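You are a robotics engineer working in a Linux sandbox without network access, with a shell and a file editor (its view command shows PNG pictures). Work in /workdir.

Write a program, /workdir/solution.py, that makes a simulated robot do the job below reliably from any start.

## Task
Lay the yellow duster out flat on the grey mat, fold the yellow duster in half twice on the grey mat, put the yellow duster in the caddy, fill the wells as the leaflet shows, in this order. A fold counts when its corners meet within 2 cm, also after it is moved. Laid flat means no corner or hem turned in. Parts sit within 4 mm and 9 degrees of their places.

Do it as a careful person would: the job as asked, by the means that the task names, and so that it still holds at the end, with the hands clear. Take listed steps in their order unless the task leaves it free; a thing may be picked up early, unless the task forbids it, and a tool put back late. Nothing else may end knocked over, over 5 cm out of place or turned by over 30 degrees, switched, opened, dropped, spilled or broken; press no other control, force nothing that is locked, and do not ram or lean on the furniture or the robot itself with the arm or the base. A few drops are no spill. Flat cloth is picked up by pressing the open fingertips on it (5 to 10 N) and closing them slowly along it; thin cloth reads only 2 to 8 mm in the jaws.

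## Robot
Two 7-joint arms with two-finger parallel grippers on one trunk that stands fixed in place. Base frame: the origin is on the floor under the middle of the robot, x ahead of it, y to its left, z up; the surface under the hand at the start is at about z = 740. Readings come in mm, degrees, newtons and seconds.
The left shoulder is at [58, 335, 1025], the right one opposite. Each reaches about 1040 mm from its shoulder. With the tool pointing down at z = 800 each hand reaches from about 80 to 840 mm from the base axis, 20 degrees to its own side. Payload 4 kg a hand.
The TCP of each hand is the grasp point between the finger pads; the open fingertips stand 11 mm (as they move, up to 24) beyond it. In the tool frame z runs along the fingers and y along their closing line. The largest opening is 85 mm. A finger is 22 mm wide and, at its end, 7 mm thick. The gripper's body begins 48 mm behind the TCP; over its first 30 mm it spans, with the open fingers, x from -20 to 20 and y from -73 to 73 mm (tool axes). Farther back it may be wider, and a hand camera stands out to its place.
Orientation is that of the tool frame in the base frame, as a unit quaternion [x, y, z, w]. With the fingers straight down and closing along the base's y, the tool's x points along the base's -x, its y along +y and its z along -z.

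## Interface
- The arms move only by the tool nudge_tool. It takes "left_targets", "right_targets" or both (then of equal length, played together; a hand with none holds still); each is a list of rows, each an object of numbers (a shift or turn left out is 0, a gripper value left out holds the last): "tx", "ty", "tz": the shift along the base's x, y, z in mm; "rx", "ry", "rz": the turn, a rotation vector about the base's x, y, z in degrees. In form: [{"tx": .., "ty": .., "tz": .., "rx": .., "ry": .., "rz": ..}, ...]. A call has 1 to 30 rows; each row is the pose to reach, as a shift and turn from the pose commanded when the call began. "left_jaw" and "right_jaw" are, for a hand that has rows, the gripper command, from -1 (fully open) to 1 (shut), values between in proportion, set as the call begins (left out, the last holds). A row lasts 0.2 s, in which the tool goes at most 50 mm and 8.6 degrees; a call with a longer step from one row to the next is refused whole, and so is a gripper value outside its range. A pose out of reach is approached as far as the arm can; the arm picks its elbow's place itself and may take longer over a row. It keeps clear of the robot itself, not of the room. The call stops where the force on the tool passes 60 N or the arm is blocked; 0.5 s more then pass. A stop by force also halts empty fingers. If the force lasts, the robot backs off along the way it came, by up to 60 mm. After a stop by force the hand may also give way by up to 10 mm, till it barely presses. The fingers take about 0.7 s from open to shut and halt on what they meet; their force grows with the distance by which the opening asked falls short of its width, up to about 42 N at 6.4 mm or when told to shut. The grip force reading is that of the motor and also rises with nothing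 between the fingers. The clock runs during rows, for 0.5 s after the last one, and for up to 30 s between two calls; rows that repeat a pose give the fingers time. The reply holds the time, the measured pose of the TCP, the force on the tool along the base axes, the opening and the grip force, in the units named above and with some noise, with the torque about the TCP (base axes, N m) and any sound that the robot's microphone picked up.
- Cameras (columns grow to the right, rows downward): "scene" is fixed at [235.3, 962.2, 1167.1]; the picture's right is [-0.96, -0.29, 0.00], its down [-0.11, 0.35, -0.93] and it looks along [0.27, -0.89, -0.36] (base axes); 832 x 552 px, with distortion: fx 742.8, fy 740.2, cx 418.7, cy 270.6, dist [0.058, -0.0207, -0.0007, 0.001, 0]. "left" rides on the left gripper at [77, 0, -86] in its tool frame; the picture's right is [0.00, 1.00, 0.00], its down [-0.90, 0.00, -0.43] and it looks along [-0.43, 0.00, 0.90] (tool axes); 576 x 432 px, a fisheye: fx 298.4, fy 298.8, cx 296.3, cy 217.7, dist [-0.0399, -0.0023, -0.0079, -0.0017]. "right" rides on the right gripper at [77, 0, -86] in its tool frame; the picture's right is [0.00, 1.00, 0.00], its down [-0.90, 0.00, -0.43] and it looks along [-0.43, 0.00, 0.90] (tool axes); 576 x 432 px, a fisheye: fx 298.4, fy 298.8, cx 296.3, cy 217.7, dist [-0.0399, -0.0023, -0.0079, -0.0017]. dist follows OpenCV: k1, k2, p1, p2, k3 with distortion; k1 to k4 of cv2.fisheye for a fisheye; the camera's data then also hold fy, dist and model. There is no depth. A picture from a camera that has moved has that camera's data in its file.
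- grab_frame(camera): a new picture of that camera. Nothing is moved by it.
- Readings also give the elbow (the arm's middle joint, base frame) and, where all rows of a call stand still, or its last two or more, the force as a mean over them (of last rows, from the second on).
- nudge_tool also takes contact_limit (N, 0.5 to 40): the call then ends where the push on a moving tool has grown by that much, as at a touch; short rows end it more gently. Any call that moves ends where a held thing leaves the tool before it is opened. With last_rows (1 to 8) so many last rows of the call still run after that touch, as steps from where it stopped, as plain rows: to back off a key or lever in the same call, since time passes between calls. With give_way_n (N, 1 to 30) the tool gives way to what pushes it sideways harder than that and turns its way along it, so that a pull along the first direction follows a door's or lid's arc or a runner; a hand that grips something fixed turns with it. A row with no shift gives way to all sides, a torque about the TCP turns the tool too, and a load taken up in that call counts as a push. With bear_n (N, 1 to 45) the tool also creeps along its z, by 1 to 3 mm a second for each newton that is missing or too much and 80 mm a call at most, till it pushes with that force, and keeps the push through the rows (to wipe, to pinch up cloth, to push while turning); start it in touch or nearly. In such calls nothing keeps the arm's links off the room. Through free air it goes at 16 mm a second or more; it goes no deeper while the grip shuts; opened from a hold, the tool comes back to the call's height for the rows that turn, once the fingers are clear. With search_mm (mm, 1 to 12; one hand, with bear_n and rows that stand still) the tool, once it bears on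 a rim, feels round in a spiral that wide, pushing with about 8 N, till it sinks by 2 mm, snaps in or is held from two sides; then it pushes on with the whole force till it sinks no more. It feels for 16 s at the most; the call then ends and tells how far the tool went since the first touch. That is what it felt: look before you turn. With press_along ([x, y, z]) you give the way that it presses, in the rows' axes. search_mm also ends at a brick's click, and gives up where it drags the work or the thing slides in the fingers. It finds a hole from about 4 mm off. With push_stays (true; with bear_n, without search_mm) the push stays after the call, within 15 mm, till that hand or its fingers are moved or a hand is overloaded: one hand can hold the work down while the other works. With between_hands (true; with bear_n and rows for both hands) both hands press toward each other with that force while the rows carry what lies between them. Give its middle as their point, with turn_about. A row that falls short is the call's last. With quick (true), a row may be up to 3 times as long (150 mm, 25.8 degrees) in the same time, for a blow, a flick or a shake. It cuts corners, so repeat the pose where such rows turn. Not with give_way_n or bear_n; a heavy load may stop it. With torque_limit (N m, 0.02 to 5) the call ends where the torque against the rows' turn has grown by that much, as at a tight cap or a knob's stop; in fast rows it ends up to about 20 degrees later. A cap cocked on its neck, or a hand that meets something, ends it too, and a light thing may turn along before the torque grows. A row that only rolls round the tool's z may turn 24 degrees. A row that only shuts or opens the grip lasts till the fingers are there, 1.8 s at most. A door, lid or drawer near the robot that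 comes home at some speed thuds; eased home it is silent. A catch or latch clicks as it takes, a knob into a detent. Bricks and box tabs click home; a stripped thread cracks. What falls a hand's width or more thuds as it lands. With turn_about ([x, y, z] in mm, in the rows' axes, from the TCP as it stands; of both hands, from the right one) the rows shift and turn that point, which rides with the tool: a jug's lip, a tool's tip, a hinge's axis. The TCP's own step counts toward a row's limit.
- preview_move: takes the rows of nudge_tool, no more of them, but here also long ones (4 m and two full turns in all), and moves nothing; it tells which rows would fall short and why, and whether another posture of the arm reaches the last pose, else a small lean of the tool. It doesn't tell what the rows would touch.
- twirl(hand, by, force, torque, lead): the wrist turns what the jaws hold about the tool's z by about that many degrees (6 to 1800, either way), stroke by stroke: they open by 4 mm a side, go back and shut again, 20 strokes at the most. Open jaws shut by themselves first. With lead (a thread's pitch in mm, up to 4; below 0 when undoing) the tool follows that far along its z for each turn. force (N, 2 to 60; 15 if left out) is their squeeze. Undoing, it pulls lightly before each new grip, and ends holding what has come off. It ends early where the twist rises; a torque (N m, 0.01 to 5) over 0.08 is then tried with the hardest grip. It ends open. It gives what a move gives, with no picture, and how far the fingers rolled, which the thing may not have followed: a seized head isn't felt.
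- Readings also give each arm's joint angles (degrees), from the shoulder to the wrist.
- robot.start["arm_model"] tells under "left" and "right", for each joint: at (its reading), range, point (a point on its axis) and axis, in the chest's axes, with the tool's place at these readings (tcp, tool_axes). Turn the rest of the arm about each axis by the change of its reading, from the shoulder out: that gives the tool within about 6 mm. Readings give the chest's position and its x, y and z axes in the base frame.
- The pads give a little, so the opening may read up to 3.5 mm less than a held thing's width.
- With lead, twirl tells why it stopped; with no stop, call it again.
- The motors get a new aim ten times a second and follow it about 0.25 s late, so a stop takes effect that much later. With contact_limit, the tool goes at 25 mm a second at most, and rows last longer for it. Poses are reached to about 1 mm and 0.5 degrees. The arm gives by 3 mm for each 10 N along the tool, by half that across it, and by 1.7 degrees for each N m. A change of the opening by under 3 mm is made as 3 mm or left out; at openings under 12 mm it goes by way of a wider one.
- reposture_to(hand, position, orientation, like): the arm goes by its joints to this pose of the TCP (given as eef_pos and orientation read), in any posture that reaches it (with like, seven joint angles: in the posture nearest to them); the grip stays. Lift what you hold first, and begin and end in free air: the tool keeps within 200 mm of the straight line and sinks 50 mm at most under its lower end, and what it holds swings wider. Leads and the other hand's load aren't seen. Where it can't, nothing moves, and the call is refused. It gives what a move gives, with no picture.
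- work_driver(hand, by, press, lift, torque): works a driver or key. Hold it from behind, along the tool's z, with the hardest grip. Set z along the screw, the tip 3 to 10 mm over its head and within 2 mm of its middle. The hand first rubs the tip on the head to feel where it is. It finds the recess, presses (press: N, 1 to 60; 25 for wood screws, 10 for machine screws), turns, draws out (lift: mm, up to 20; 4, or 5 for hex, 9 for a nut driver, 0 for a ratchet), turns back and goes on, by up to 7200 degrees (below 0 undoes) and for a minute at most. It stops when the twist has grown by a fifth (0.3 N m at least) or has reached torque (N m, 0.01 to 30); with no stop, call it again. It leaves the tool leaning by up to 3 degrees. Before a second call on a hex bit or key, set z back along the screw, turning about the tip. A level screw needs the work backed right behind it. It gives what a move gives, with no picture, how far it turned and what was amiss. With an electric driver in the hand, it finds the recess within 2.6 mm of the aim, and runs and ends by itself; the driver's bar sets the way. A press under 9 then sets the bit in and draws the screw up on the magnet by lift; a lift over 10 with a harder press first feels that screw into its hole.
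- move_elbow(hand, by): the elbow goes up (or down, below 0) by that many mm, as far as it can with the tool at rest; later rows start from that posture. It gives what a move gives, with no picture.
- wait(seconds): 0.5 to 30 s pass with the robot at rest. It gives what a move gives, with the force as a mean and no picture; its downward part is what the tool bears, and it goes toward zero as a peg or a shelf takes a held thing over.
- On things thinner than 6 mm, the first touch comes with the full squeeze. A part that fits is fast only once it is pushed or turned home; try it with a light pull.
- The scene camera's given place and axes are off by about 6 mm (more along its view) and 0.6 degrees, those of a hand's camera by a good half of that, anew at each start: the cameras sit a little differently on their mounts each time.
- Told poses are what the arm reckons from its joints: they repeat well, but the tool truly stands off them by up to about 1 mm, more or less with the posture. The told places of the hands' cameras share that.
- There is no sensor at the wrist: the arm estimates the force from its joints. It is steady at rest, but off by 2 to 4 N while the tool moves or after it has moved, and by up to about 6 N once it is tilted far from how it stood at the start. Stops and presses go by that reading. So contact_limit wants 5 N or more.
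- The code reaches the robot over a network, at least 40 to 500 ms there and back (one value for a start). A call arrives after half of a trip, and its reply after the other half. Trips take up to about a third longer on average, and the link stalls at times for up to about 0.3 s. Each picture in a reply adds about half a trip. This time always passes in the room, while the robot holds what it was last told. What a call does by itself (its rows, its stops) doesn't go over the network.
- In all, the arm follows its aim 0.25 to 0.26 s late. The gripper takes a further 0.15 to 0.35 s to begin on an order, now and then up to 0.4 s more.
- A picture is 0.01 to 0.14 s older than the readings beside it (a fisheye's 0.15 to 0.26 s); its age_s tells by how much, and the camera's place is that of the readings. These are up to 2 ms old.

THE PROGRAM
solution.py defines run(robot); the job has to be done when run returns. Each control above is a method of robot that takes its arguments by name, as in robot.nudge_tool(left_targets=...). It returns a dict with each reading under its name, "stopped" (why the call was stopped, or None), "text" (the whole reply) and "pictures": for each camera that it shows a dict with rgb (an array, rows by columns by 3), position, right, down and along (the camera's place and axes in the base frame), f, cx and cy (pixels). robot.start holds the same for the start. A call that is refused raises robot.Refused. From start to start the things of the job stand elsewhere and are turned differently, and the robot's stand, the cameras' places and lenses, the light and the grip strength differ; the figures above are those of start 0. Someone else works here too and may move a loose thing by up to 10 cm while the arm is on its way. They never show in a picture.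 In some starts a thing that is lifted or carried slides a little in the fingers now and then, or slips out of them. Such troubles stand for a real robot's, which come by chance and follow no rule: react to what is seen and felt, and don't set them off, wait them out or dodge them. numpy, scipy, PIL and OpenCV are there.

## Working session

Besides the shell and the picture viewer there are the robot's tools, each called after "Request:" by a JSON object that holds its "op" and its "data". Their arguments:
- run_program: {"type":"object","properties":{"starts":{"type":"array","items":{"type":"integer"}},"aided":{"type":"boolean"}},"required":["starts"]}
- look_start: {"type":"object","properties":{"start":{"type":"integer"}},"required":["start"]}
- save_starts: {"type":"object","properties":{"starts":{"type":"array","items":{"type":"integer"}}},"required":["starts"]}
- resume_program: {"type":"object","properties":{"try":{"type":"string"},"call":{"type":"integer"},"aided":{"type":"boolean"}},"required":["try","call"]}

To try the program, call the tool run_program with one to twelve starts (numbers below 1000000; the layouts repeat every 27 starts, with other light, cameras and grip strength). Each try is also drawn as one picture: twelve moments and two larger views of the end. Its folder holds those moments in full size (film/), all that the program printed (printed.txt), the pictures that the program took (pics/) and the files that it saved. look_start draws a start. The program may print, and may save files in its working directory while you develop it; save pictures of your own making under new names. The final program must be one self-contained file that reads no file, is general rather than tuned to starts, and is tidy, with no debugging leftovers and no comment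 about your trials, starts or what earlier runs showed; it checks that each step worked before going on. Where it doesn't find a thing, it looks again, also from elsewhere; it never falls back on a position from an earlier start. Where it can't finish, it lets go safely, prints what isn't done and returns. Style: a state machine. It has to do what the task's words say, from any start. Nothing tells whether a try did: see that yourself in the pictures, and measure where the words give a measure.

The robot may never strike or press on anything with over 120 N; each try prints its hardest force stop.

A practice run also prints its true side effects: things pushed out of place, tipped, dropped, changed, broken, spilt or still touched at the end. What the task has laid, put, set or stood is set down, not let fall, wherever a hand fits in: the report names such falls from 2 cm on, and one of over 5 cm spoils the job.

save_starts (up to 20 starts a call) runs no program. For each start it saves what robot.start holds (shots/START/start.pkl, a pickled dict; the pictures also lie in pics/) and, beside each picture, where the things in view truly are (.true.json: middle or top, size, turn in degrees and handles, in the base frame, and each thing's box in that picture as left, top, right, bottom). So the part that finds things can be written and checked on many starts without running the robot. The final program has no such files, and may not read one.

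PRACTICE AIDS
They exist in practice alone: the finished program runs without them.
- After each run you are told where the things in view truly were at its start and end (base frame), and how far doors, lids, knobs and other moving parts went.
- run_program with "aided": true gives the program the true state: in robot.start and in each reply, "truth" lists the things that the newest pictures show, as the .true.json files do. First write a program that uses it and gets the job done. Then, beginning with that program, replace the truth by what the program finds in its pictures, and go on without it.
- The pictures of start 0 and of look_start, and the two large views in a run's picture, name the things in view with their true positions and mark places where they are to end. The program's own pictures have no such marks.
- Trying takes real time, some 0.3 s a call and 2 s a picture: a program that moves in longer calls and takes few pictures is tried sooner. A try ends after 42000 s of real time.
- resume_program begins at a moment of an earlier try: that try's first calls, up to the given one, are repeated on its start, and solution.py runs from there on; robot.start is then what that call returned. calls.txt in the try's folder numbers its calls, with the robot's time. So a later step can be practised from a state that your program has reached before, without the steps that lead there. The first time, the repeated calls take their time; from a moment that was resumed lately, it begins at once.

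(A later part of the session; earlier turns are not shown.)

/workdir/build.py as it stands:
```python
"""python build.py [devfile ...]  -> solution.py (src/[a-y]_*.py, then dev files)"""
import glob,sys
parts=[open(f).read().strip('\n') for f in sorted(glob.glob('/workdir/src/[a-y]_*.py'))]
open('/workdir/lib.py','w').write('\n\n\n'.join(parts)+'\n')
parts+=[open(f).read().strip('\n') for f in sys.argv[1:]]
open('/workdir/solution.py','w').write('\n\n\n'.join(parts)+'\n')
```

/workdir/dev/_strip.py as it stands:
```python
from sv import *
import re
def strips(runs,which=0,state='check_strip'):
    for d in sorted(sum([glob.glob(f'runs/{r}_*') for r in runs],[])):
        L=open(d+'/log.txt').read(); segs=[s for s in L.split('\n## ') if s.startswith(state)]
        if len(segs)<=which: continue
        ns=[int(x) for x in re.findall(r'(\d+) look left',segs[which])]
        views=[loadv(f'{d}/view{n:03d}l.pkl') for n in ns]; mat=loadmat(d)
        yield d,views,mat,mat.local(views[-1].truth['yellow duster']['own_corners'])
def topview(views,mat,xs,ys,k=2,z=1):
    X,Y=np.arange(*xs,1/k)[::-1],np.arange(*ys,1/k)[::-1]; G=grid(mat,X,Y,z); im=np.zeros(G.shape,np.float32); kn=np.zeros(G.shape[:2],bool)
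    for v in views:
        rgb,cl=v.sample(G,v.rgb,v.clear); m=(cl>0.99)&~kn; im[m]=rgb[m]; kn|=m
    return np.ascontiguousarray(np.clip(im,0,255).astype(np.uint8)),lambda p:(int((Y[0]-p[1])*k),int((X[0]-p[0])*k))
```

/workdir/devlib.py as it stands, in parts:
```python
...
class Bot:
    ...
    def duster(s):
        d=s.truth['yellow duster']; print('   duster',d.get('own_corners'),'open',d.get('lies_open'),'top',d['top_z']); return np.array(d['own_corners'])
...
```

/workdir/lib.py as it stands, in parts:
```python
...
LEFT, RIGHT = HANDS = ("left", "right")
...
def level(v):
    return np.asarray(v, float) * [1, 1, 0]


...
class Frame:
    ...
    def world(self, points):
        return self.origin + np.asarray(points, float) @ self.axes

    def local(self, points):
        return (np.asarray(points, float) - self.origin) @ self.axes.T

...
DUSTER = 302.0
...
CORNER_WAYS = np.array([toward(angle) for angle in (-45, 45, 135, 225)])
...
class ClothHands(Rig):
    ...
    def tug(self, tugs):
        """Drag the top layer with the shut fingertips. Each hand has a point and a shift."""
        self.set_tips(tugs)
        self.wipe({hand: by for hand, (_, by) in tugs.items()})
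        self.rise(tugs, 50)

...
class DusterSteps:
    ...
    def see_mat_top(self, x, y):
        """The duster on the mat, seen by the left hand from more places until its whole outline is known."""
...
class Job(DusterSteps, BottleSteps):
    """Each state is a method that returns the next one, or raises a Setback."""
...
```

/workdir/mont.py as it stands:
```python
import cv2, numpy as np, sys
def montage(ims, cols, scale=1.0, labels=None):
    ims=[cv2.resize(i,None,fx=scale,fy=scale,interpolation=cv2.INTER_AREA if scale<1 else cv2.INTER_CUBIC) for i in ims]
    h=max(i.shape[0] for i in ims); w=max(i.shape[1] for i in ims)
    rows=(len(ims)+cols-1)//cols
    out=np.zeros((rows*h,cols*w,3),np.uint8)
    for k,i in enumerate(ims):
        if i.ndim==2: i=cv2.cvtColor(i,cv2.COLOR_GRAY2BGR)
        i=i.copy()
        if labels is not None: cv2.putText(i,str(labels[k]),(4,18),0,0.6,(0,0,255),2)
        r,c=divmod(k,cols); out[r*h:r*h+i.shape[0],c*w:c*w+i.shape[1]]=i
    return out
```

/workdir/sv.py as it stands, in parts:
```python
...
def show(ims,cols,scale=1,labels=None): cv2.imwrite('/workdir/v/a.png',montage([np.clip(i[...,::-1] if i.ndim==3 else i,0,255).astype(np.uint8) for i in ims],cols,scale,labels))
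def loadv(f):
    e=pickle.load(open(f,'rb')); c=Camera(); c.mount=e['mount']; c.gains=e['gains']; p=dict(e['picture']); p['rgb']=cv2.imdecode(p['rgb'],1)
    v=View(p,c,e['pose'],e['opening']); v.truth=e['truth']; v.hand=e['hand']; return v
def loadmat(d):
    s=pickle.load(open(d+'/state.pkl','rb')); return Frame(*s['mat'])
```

View /workdir/v/a.png

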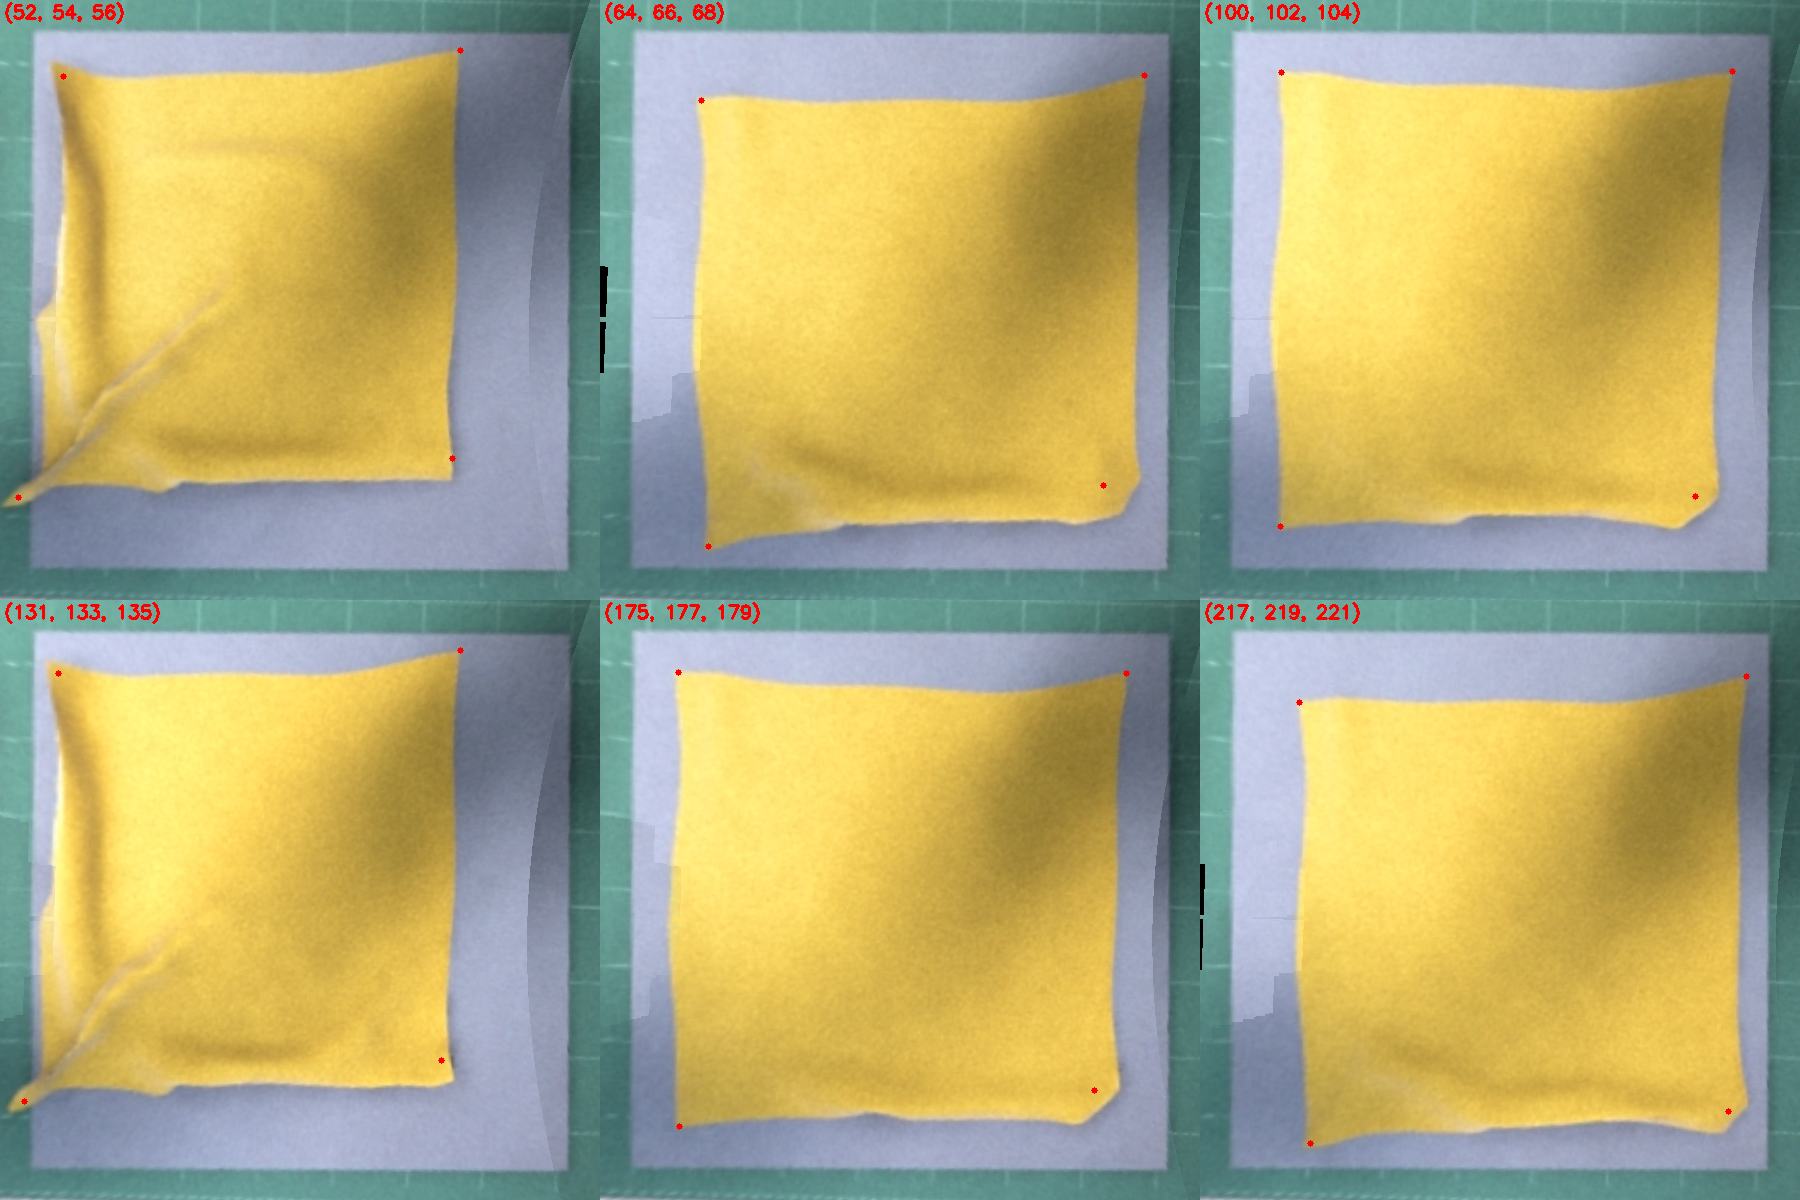

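```bash
cd /workdir; grep -n -A22 "def check_flat" dev/src_116/h_cloth.py; grep -n -A22 "def untuck" dev/src_116/h_cloth.py; cat src/d_duster.py; cat dev/resume.py dev/t5.py dev/x9.py; ls dev
```

```text
269:    def check_flat(self):
270-        """Go on to fold if the duster lies square and flat."""
271-        self.duster = patch = self.see_mat_top(-10, (30, 0, 15)[min(self.stretches, 2)])
272-        corners = patch.corners(0)
273-        if any(corner is None for corner in corners):
274-            raise Setback("a corner of the duster is hidden")
275-        sides = norm(np.roll(corners, -1, 0) - corners)
276-        self.note(sides.round(), patch.hollows(corners).round(), round(patch.area / DUSTER ** 2, 3))
277-        if self.stretches > 1 and min(sides) > DUSTER - 10 and max(patch.hollows(corners)) < 15 and np.abs(corners).max() < MAT_HALF - 12:
278-            self.flat = True
279-            return self.fold_once
280-        if self.stretches > 15:
281-            raise Setback("the duster does not come flat")
282-        return self.untuck if self.stretches % 4 == 3 and min(sides) < DUSTER - 20 else self.stretch
283-
284-    def untuck(self):
285-        """Drag the cloth away from the corner that is missing most: what is tucked under there stays behind."""
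286-        corners = np.array(self.duster.corners(0))
287-        before, across, after = (np.roll(corners, k, 0) for k in (1, 2, 3))
288-        k = np.argmin(np.abs(norm(before - across) - DUSTER) + np.abs(norm(after - across) - DUSTER)
289-                      + np.abs(norm(after - before) - DUSTER * np.sqrt(2)))
290-        place = before[k] + after[k] - across[k]
291-        depth, way = min(norm(corners[k] - place), 60), unit(unit(corners[k] - place) - CORNER_WAYS[k])
284:    def untuck(self):
285-        """Drag the cloth away from the corner that is missing most: what is tucked under there stays behind."""
286-        corners = np.array(self.duster.corners(0))
287-        before, across, after = (np.roll(corners, k, 0) for k in (1, 2, 3))
288-        k = np.argmin(np.abs(norm(before - across) - DUSTER) + np.abs(norm(after - across) - DUSTER)
289-                      + np.abs(norm(after - before) - DUSTER * np.sqrt(2)))
290-        place = before[k] + after[k] - across[k]
291-        depth, way = min(norm(corners[k] - place), 60), unit(unit(corners[k] - place) - CORNER_WAYS[k])
292-        self.note("untuck", k, round(depth), way.round(2))
293-        self.stretches += 1
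294-        self.rig.tug({LEFT if place[1] > 0 else RIGHT: (self.mat.world(place + way * (2 * depth + 30)), way * (1.3 * depth + 25) @ self.mat.axes)})
295-        return self.check_flat
296-
297-    def stretch(self):
298-        """Draw the two corners of a side to their places. The first pull, at the right side, unrolls the left hem."""
299-        corners = self.duster.corners(0)
300-        gaps = level(CORNER_WAYS * (DUSTER / np.sqrt(2) + 1) - corners)
301-        sides = [{LEFT: 3, RIGHT: 0}, {LEFT: 2, RIGHT: 1}, {LEFT: 2, RIGHT: 3}, {LEFT: 1, RIGHT: 0}]
302-        if self.stretches == 0:
303-            gaps[:, 1] -= 18
304-        pair = sides[self.stretches] if self.stretches < 2 else max(
305-            sides, key=lambda pair: sum(norm(gaps[k]) + gaps[k] @ CORNER_WAYS[k] for k in pair.values()))
306-        self.stretches += 1
# ---------------------------------------------------------------- seeing the duster

DUSTER = 302.0


class Patch:
    """The largest yellow patch on a level of a frame, seen from above. Its points are in that frame."""

    def __init__(self, views, frame, xs, ys, z=1.0):
        xs, ys = np.arange(*xs, 1.0), np.arange(*ys, 1.0)
        cells = grid(frame, xs, ys, z)
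        yellow, known = np.zeros((2, len(xs), len(ys)), bool)
        for view in views:
            tint, raw, clear = view.sample(cells, view.tint, view.raw, view.clear)
            glaring = (raw[..., :2].min(-1) > 245) & (raw[..., 2] < 225)
            yellow |= (is_yellow(tint) | glaring) & (clear > 0.99) & ~known
            known |= clear > 0.99
        known[[0, -1]] = known[:, [0, -1]] = False
        solid = cv2.morphologyEx(np.uint8(yellow), cv2.MORPH_OPEN, np.ones((3, 3), np.uint8))
        contours = cv2.findContours(solid, cv2.RETR_EXTERNAL, cv2.CHAIN_APPROX_NONE)[0]
        contour = max(contours, key=cv2.contourArea, default=None)
        if contour is None or cv2.contourArea(contour) < 1500:
            raise Setback("the duster is not in view")
        j, i = contour[:, 0].T
        self.frame, self.area = frame, cv2.contourArea(contour)
        self.outline = np.c_[xs[i], ys[j], np.full(len(i), z)]
        self.is_edge = cv2.erode(np.uint8(known), np.ones((5, 5), np.uint8))[i, j] > 0
        self.edge = self.outline[self.is_edge]
        centre, size, angle = cv2.minAreaRect(np.float32(self.outline[:, :2]))
        self.centre, self.yaw = np.array([*centre, z]), wrap(2 * 2 * angle) / 4
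        self.size = np.ptp(self.outline @ toward(self.yaw)), np.ptp(self.outline @ toward(self.yaw + 90))

    def corner(self, angle):
        """The corner that points toward the angle, or None where it is hidden."""
        way = toward(angle)
        tip = (self.outline @ way).argmax()
        if not self.is_edge[norm(self.outline - self.outline[tip]) < 6].all():
            return None
        return self.outline[tip] + 1.5 * way

    def corners(self, yaw=None):
        """Far right, far left, near left and near right."""
        yaw = self.yaw if yaw is None else yaw
        return [self.corner(yaw + angle) for angle in (-45, 45, 135, 225)]

    def extent(self, angle, low, high):
        """How far the edge lies toward the angle, in the band from low to high across it."""
        along, across = self.outline @ toward(angle), self.outline @ np.abs(toward(angle + 90))
        ends = []
        for middle in np.arange(low, high + 1, 2.0):
            band = np.flatnonzero(np.abs(across - middle) < 1)
            if len(band) and self.is_edge[band[along[band].argmax()]]:
                ends.append(along[band].max() + 0.5)
        if len(ends) < 3:
            raise Setback("an edge of the duster is hidden")
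        return float(np.median(ends))

    def span(self, angle, low, high):
        return self.extent(angle, low, high) + self.extent(angle + 180, low, high)

    def hollows(self, corners):
        """For the side after each corner, how far the outline falls back behind the line to the next corner."""
        depths = []
        for first, second in zip(corners, np.roll(corners, -1, 0)):
            x, y, _ = Frame(first, heading(second - first)).local(self.edge).T
            beside = (x > 20) & (x < norm(second - first) - 20) & (y < np.minimum(x, norm(second - first) - x))
            depths.append(np.percentile(y[beside], 95) if beside.any() else 0.0)
        return np.array(depths)


def is_quarter(patch):
    return np.abs(np.subtract(patch.size, DUSTER / 2)).max() < 35


def layer_offset(view, mat, corner, out, along):
    """How far the upper layer's corner lies beyond the lower one's, outward and along one edge.

    Seen aslant, that edge is a thin dark line on the lower layer. Also returns how clear the line is.
    """
    light = cv2.GaussianBlur(np.float32(view.raw), (0, 0), 0.6) + 8
    lines = 1 - light / cv2.morphologyEx(light, cv2.MORPH_CLOSE, np.ones((5, 5), np.uint8))
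    u, v = np.meshgrid(np.arange(-50, 30, 0.5), np.arange(-85, 35, 0.5), indexing="ij")
    tint, raw, dark = view.sample(mat.world(corner + u[..., None] * out + v[..., None] * along), view.tint, view.raw, lines)
    glaring = (raw[..., :2].min(-1) > 250) & (raw[..., 0] >= raw[..., 2])
    dark = np.minimum(np.where(glaring, dark[..., 2], dark.mean(-1)), 0.07)
    cloth = cv2.morphologyEx(np.uint8((tint[..., 1] < -0.2) & (tint[..., 0] > -0.1) | glaring), cv2.MORPH_OPEN, np.ones((5, 5), np.uint8))

    def farthest(reach, part=True):
        return np.argmax(np.where((cloth > 0) & part, reach, -np.inf))

    end = v.flat[farthest(u + v)]
    near = (cv2.erode(cloth, np.ones((7, 7), np.uint8)) > 0) & (v > end - 50) & (v < end - 3)
    best = 0, 0, 0
    for slope in np.linspace(-0.3, 0.3, 25):
        bins = np.int32(2 * (u + 100 - slope * (v - end)))[near]
        strength = np.bincount(bins, dark[near], 400) / (np.bincount(bins, None, 400) + 40)
        best = max(best, (strength.max(), strength.argmax() / 2 - 99.75, slope))
    strength, place, slope = best
    beyond = u - place - slope * (v - end)
    shown = beyond.flat[farthest(beyond, v > end - 45)]
    lower, upper = farthest(u + v, beyond > shown / 2), farthest(v, np.abs(beyond + 3.25) < 1.75)
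    return place + slope * (v.flat[upper] - end) - u.flat[lower], v.flat[upper] - v.flat[lower], strength
# resume harness: FROM = run number; then(job) gives the first state
def run(robot):
    global JOB
    n=int(os.getcwd().split('start')[-1]); s=pickle.load(open(f'/workdir/runs/{FROM}_start{n}/state.pkl','rb'))
    spy=Spy(robot); first=pickle.load(open('/workdir/shots/0/start.pkl','rb'))
    spy.start={'arm_model':first['arm_model'],'chest position':first['chest position'],**robot.start,'pictures':first['pictures']}
    JOB=job=Job(spy); job.mat=Frame(*s['mat'])
    for h,(mount,gains) in s['cameras'].items(): job.rig.cameras[h].mount,job.rig.cameras[h].gains=mount,gains
    if 'left_eef_pos' not in robot.start: job.rig.call('wait',seconds=0.5)
    job.survey=lambda: then(job)
    job.run(); log('## end',job.rig.robot.n,rel())
FROM='107'
MOST_SETBACKS=3
def then(job):
    job.flat=job.stowed=True; job.folds=2; job.brought=set(KINDS[:4])
    return job.find_bottles
_sw=ClothHands.sweep_edge
def sweep_edge(self,hand,edge,tool,outward):
    _sw(self,hand,edge,tool,outward); self.look(LEFT); log('#> pin',self.force(RIGHT).round())
ClothHands.sweep_edge=sweep_edge
MOST_SETBACKS=2
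_rec=Job.recovery
Job.recovery=lambda self: None if self.folds==2 else _rec(self)
Job.find_bottles=lambda self: None
Job.finish=lambda self: None
_b.py
_bt.py
_c.py
_cv.py
_d.py
_e.py
_f2.py
_leaf.py
_len.py
_lo.py
_p.py
_rim.py
_smoke.py
_strip.py
_t_b.py
_t_p.py
_tr.py
_v.py
bot.py
bottles.pkl
calib.pkl
ed.py
flat.py
h_cloth_082.py.txt
h_cloth_scoop.py.txt
k0.py
lay.py
log.py
mats.pkl
mock.py
queue_412.txt
queue_413.txt
queue_414.txt
queue_433.txt
queue_435.txt
resume.py
src_087
src_103
src_107
src_116
src_before_103
starts.py
strips.pkl
survey.py
t1.py
t2.py
t3.py
t4.py
t5.py
v1.py
var.py
x2.py
x3.py
x4.py
x5.py
x6.py
x7.py
x8.py
x9.py
```

```bash
cd /workdir; cat src/y_job.py; cat runs/118_start606/calls.txt | sed -n 45,110p | cut -c1-150
```

```text
# ---------------------------------------------------------------- the state machine

MOST_STATES, MOST_SETBACKS, MOST_REPEATS = 200, 20, 4


class Job(DusterSteps, BottleSteps):
    """Each state is a method that returns the next one, or raises a Setback."""

    def __init__(self, robot):
        self.rig = ClothHands(robot)
        self.survey_views = [self.rig.view(hand, robot.start["pictures"][hand]) for hand in HANDS]
        self.mat = self.duster = self.caddy = self.leaflet = None
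        self.flat = self.stowed = False
        self.lays = self.stretches = self.folds = self.tugs = 0
        self.held = self.grasp = self.goal = self.roll = None
        self.bottles, self.brought, self.filled, self.failed, self.phantoms = {}, set(), [], [], []

    def balance(self, views):
        for camera in self.rig.cameras.values():
            camera.balance([view for view in views if view.camera is camera])

    def survey(self):
        """Find the mat, and calibrate both hands' cameras on it."""
        rig, views = self.rig, self.survey_views
        self.balance(views)
        mat = guess_mat(views)
        if mat is None:
            return self.look_around
        rig.repose(LEFT, rig.viewpoint(LEFT, mat.at(0, 330), 130, 330))
        rig.repose(RIGHT, rig.viewpoint(RIGHT, mat.origin, 150, 380))
        views = views + [rig.look(RIGHT), rig.look_at(RIGHT, mat.at(0, -30), 310, 350)]
        rig.fly({RIGHT: parking(mat, RIGHT)})
        views += [rig.look_at(LEFT, mat.origin, yaw, distance) for yaw, distance in ((230, 380), (60, 340))]
        self.balance(views)
        self.mat = fit_mat(views, mat, list(rig.cameras.values()))
        self.park(LEFT)
        return self.find_duster

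    def look_around(self):
        """Look at the table from other places, each hand on its own side."""
        for hand in HANDS:
            spot = np.array([CHANCE.uniform(400, 650), SIGN[hand] * CHANCE.uniform(150, 300), TABLE_Z])
            self.rig.repose(hand, self.rig.viewpoint(hand, spot, 180 - SIGN[hand] * 70, 450))
            self.survey_views.append(self.rig.look(hand))
        if guess_mat(self.survey_views) is None:
            raise Setback("the mat was not found")
        return self.survey

    def recovery(self):
        return self.recover_bottle if self.stowed else self.recover_duster if self.mat else self.look_around

    def finish(self):
        """Put down whatever is still held, take the hands clear, and tell what is not done."""
        try:
            if self.mat:
                self.put_down()
                self.park(*HANDS)
        except Setback as setback:
            print(f"finish: {setback}")
        steps = {"lay the duster flat": self.flat, "fold it once": self.folds > 0, "fold it twice": self.folds > 1,
                 "put it in the caddy": self.stowed, **{f"put the {kind.name} in its well": kind in self.filled for kind in KINDS}}
        undone = [step for step, done in steps.items() if not done]
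        print("Not done: " + "; ".join(undone) if undone else "All done.")

    def run(self):
        state, setbacks = self.survey, []
        for _ in range(MOST_STATES):
            try:
                state = state()
            except Setback as setback:
                setbacks.append(f"{state.__name__}: {setback}")
                print(setbacks[-1])
                hopeless = len(setbacks) > MOST_SETBACKS or setbacks.count(setbacks[-1]) > MOST_REPEATS
                state = None if hopeless else self.recovery()
            if state is None:
                break
        self.finish()


def run(robot):
    Job(robot).run()
45 104.2 s nudge_tool
46 109.1 s nudge_tool
47 110.6 s nudge_tool
48 112.0 s nudge_tool
49 113.2 s nudge_tool
50 116.9 s nudge_tool
51 119.3 s nudge_tool
52 119.8 s grab_frame
53 121.4 s nudge_tool
54 121.9 s grab_frame
55 123.7 s nudge_tool
56 124.2 s grab_frame
57 127.8 s nudge_tool
58 129.0 s nudge_tool
59 130.2 s nudge_tool
60 133.0 s nudge_tool
61 134.2 s nudge_tool
62 136.8 s nudge_tool
63 139.3 s nudge_tool
64 139.8 s grab_frame
65 141.4 s nudge_tool
66 141.9 s grab_frame
67 143.8 s nudge_tool
68 144.4 s grab_frame
69 148.0 s nudge_tool
70 149.2 s nudge_tool
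71 150.4 s nudge_tool
72 152.0 s nudge_tool
73 153.8 s nudge_tool
74 158.3 s nudge_tool
75 160.8 s nudge_tool
76 161.3 s grab_frame
77 162.9 s nudge_tool
78 163.4 s grab_frame
79 165.2 s nudge_tool
80 165.7 s grab_frame
81 168.3 s nudge_tool
82 169.5 s nudge_tool
83 170.7 s nudge_tool
84 172.4 s nudge_tool
85 173.4 s nudge_tool
86 176.4 s nudge_tool
87 178.8 s nudge_tool
88 179.4 s grab_frame
89 180.9 s nudge_tool
90 181.5 s grab_frame
91 183.2 s nudge_tool
92 183.8 s grab_frame
93 186.6 s nudge_tool
94 187.8 s nudge_tool
95 189.0 s nudge_tool
96 190.5 s nudge_tool
97 191.5 s nudge_tool
98 194.1 s nudge_tool
99 196.5 s nudge_tool
100 197.1 s grab_frame
101 198.6 s nudge_tool
102 199.2 s grab_frame
103 201.0 s nudge_tool
104 201.6 s grab_frame
105 204.0 s nudge_tool
106 207.8 s nudge_tool
107 210.4 s nudge_tool
108 211.0 s grab_frame
109 212.3 s nudge_tool
110 213.5 s nudge_tool
```

```bash
cd /workdir; cat > dev/t6.py <<'E'
FROM='118'
MOST_SETBACKS=1
def then(job):
    job.lays=1; job.stretches=2
    job.duster=job.see_mat_top(-10,0)
    corners=job.duster.corners(0)
    for far in (60,):
        gaps=level(CORNER_WAYS*(DUSTER/np.sqrt(2)+1)-corners)+[far,0,0]
        job.rig.tug({hand:(job.mat.world(corners[k]-CORNER_WAYS[k]*18),gaps[k]@job.mat.axes) for hand,k in {LEFT:1,RIGHT:0}.items()})
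    job.stretches=2
    return job.check_flat
Job.fold_once=lambda self: None
Job.lay_flat=lambda self: None
Job.finish=lambda self: None
E
python build.py dev/log.py dev/resume.py dev/t6.py; grep -n "STATES" dev/v1.py; cat dev/v1.py
```

```text
5:MOST_STATES=30
K=int(os.getcwd().split('start')[-1])//27%2
LIFT=K
log('## var',LIFT)
Job.fold_once=lambda self: log('## fold_once',rel())
MOST_STATES=30
```

Request:
{"op": "resume_program", "data": {"try": "118_start606", "call": 80, "aided": true}}

```text
start 606: the program ran to its end; ended at 225 s after 39 calls; force stops 0; side effects: none; picture: runs/119_start606/film.png
truly, at the start (base frame, mm): yellow duster middle [648.0, -307.0, 741.0], its own corners [[828.0, -436.0, 741.0], [778.0, -138.0, 742.0], [478.0, -182.0, 745.0], [528.0, -480.0, 741.0]], 100% lying open; grey mat top [490.0, -22.0, 744.0], turned -88.0 degrees; caddy top [446.0, 322.0, 746.0], turned -93.0 degrees; caddy middle [495.0, 319.0, 755.0], turned -93.0 degrees; silver paint bottle middle [366.0, 499.0, 783.0], turned -55.0 degrees; gold paint bottle middle [452.0, 579.0, 783.0], turned -13.0 degrees; black paint bottle middle [551.0, 499.0, 783.0], turned -14.0 degrees; white glue bottle middle [679.0, 522.0, 772.0], turned 68.0 degrees; red paint dauber middle [583.0, 583.0, 776.0], turned -178.0 degrees; blue paint dauber middle [338.0, 558.0, 776.0], turned 150.0 degrees; green paint dauber middle [390.0, 635.0, 751.0], turned -176.0 degrees; orange paint dauber middle [429.0, 528.0, 776.0], turned -91.0 degrees; grey mat middle [490.0, -22.0, 742.0], turned -88.0 degrees; bottle board middle [468.0, 527.0, 743.0], turned -87.0 degrees
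truly, at the end (base frame, mm): yellow duster middle [484.0, -32.0, 745.0], its own corners [[642.0, -185.0, 745.0], [638.0, 115.0, 745.0], [337.0, 117.0, 747.0], [372.0, -157.0, 745.0]], 100% lying open; grey mat top [489.0, -23.0, 744.0], turned -89.0 degrees; caddy top [446.0, 322.0, 746.0], turned -93.0 degrees; caddy middle [495.0, 319.0, 755.0], turned -93.0 degrees; silver paint bottle middle [366.0, 499.0, 783.0], turned -55.0 degrees; gold paint bottle middle [452.0, 579.0, 783.0], turned -13.0 degrees; black paint bottle middle [551.0, 499.0, 783.0], turned -14.0 degrees; white glue bottle middle [679.0, 522.0, 772.0], turned 68.0 degrees; red paint dauber middle [583.0, 583.0, 776.0], turned -178.0 degrees; blue paint dauber middle [338.0, 558.0, 776.0], turned 150.0 degrees; green paint dauber middle [390.0, 635.0, 751.0], turned -176.0 degrees; orange paint dauber middle [429.0, 528.0, 776.0], turned -91.0 degrees; grey mat middle [489.0, -23.0, 742.0], turned -89.0 degrees
```

```bash
cd /workdir; cat runs/119_start606/log.txt | cut -c1-220; python - <<E
from sv import *
exec(open('dev/_strip.py').read())
d='runs/119_start606'; mat=loadmat(d); ims=[]; L=[]
fs=sorted(glob.glob(d+'/view*l.pkl'))[1:]
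for f in fs[:9]:
    vs=[loadv(f)]
    im,px=topview(vs,mat,(-230,230),(-200,200),1.2)
    for c in mat.local(vs[-1].truth['yellow duster']['own_corners']): cv2.circle(im,px(c),3,(255,0,0),-1)
    ims.append(im); L.append(f[-10:])
show(ims,4,1,L)
E
```

```text
/workdir/runs/119_start606
1 nudge t167 r p[419, -314, 984] F[1, 1, 0] w0.0 g31 q[-8, 12, -12, 106, 3, 63, 46]  
2 nudge t168 l p[479, -24, 1025] F[-1, 1, 1] w4.0 g0 q[28, 37, -24, 62, 14, 85, 40]  
3 look left [[158, -149, 1], [149, 149, 2], [-151, 146, 3], [-119, -134, 1]] top 16 open 0.99
4 nudge t171 l p[482, -78, 1025] F[0, 1, 0] w4.0 g0 q[35, 42, -23, 51, 16, 89, 38]  
5 look left [[158, -149, 1], [149, 149, 2], [-151, 146, 3], [-119, -134, 1]] top 16 open 0.99
6 nudge t173 l p[478, 41, 1025] F[-1, 0, 0] w4.0 g0 q[20, 30, -25, 73, 12, 80, 46]  
7 look left [[158, -149, 1], [149, 149, 2], [-151, 146, 3], [-119, -134, 1]] top 16 open 0.99
8 nudge t176 l p[622, 117, 808] F[0, 1, -1] w0.0 g32 q[13, 54, -16, 69, 14, 60, 40] r p[637, -151, 809] F[2, -1, 1] w0.0 g31 q[11, 54, -14, 68, 13, 60, 45]  
9 nudge t178 l p[622, 118, 771] F[-1, 1, 0] w0.0 g31 q[13, 56, -15, 70, 15, 55, 40] r p[637, -152, 772] F[2, -1, 0] w0.0 g30 q[11, 57, -13, 69, 13, 56, 44]  
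10 nudge t179 l p[622, 118, 769] F[-3, 2, 8] w0.0 g31 q[13, 57, -15, 70, 15, 55, 40] r p[637, -152, 769] F[-1, -1, 9] w0.0 g31 q[11, 57, -13, 69, 13, 55, 44]  
11 nudge t182 l p[684, 123, 765] F[-2, 1, 5] w0.0 g31 q[13, 64, -15, 53, 15, 64, 44] r p[693, -155, 766] F[-1, -1, 5] w0.0 g31 q[10, 64, -13, 52, 13, 65, 48]  
12 nudge t183 l p[684, 124, 813] F[0, 2, 0] w0.0 g30 q[13, 61, -15, 51, 14, 70, 45] r p[693, -154, 813] F[1, 0, 1] w0.0 g31 q[10, 61, -14, 51, 12, 70, 49]  
## check_flat 12 [[197, -151, -2], [204, 149, -3], [-98, 160, 4], [-86, -121, 1]] top 9 open 1.00
13 nudge t186 r p[418, -314, 983] F[1, 0, -1] w0.0 g31 q[-9, 11, -13, 106, 3, 62, 46]  
14 nudge t188 l p[478, -9, 1026] F[-1, 2, 0] w4.0 g0 q[27, 34, -23, 65, 13, 83, 42]  
15 look left [[197, -151, -2], [204, 149, -3], [-98, 160, 4], [-86, -121, 1]] top 9 open 1.00
16 nudge t191 l p[481, -63, 1025] F[0, 1, -1] w4.0 g0 q[33, 41, -22, 54, 14, 88, 39]  
17 look left [[197, -151, -2], [204, 149, -3], [-98, 160, 4], [-86, -121, 1]] top 9 open 1.00
18 nudge t194 l p[476, 56, 1025] F[0, 1, 1] w4.0 g0 q[19, 29, -24, 74, 11, 79, 48]  
19 look left [[197, -151, -2], [204, 149, -3], [-98, 160, 4], [-86, -121, 1]] top 9 open 1.00
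#> [296. 299. 282. 295.] [11.  2.  1.  2.] 0.941
## stretch 19 [[197, -151, -2], [204, 149, -3], [-98, 160, 4], [-86, -121, 1]] top 9 open 1.00
20 nudge t196 l p[400, 123, 809] F[-1, 1, 0] w0.0 g30 q[21, 34, -15, 114, 14, 35, 25] r p[407, -134, 809] F[1, -1, 0] w0.0 g31 q[18, 34, -16, 114, 15, 35, 26]  
21 nudge t198 l p[400, 123, 771] F[-1, 2, 0] w0.0 g30 q[22, 38, -12, 115, 16, 28, 24] r p[407, -134, 772] F[0, 0, 0] w0.0 g31 q[19, 38, -14, 115, 17, 29, 24]  
22 nudge t199 l p[400, 123, 769] F[-1, 2, 8] w0.0 g30 q[22, 38, -12, 116, 16, 27, 23] r p[407, -134, 769] F[0, -1, 7] w0.0 g30 q[20, 39, -13, 115, 18, 28, 24]  
23 nudge t201 l p[350, 112, 769] F[4, 1, 6] w0.0 g30 q[29, 36, -10, 123, 16, 22, 17] r p[359, -164, 769] F[5, 2, 9] w0.0 g31 q[20, 35, -12, 126, 19, 20, 22]  
24 nudge t202 l p[346, 113, 816] F[0, 1, 0] w0.0 g30 q[26, 29, -14, 121, 14, 31, 20] r p[355, -166, 816] F[0, -1, 0] w0.0 g31 q[16, 28, -17, 125, 16, 30, 25]  
## check_flat 24 [[168, -151, 1], [159, 148, 1], [-144, 147, 3], [-103, -128, 2]] top 11 open 1.00
25 nudge t205 r p[419, -314, 984] F[0, 0, 1] w0.0 g31 q[-9, 12, -14, 106, 3, 62, 46]  
26 nudge t207 l p[478, -9, 1025] F[1, 2, 0] w4.0 g0 q[27, 35, -22, 65, 12, 83, 42]  
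27 look left [[168, -151, 1], [159, 148, 1], [-144, 147, 3], [-103, -128, 2]] top 11 open 1.00
28 nudge t209 l p[481, -64, 1024] F[-1, 1, 0] w4.0 g0 q[34, 40, -21, 54, 14, 88, 39]  
29 look left [[168, -151, 1], [159, 148, 1], [-144, 147, 3], [-103, -128, 2]] top 11 open 1.00
30 nudge t212 l p[477, 56, 1025] F[0, 2, 0] w4.0 g0 q[20, 29, -23, 74, 11, 79, 48]  
31 look left [[168, -151, 1], [159, 148, 1], [-144, 147, 3], [-103, -128, 2]] top 11 open 1.00
#> [294. 300. 286. 287.] [12.  3. -1.  2.] 0.935
## stretch 31 [[168, -151, 1], [159, 148, 1], [-144, 147, 3], [-103, -128, 2]] top 11 open 1.00
32 nudge t215 l p[356, 110, 810] F[-1, 1, 1] w0.0 g30 q[26, 31, -14, 119, 14, 32, 19] r p[385, -149, 809] F[0, -1, 1] w0.0 g30 q[17, 32, -16, 118, 16, 32, 25]  
33 nudge t216 l p[355, 109, 771] F[-1, 2, 0] w0.0 g30 q[28, 36, -12, 121, 16, 25, 18] r p[386, -150, 771] F[0, -1, 1] w0.0 g30 q[19, 36, -14, 120, 18, 25, 24]  
34 nudge t217 l p[355, 109, 769] F[-2, 3, 10] w0.0 g31 q[28, 36, -12, 121, 16, 24, 17] r p[386, -150, 770] F[0, -1, 5] w0.0 g31 q[19, 37, -13, 120, 19, 25, 23]  
35 nudge t219 l p[350, 110, 769] F[4, -1, 7] w0.0 g31 q[29, 36, -11, 122, 17, 22, 17] r p[359, -162, 769] F[6, 4, 9] w0.0 g30 q[20, 34, -12, 127, 19, 20, 22]  
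36 nudge t220 l p[346, 113, 816] F[0, 1, -1] w0.0 g30 q[25, 29, -15, 121, 14, 32, 19] r p[355, -165, 816] F[1, -1, 0] w0.0 g30 q[16, 28, -17, 125, 16, 29, 25]  
## check_flat 36 [[147, -168, 1], [152, 132, 1], [-148, 143, 3], [-122, -132, 1]] top 9 open 1.00
37 nudge t222 r p[419, -314, 984] F[1, -1, 0] w0.0 g31 q[-9, 12, -14, 106, 3, 63, 46]  
38 nudge t225 l p[479, -9, 1025] F[0, 1, -1] w4.0 g0 q[27, 35, -23, 65, 13, 83, 42]  
39 look left [[147, -168, 1], [152, 132, 1], [-148, 143, 3], [-122, -132, 1]] top 9 open 1.00
#> [296. 299. 297. 275.] [11.  3.  0.  5.] 0.932
## end 39 [[147, -168, 1], [152, 132, 1], [-148, 143, 3], [-122, -132, 1]] top 9 open 1.00
```

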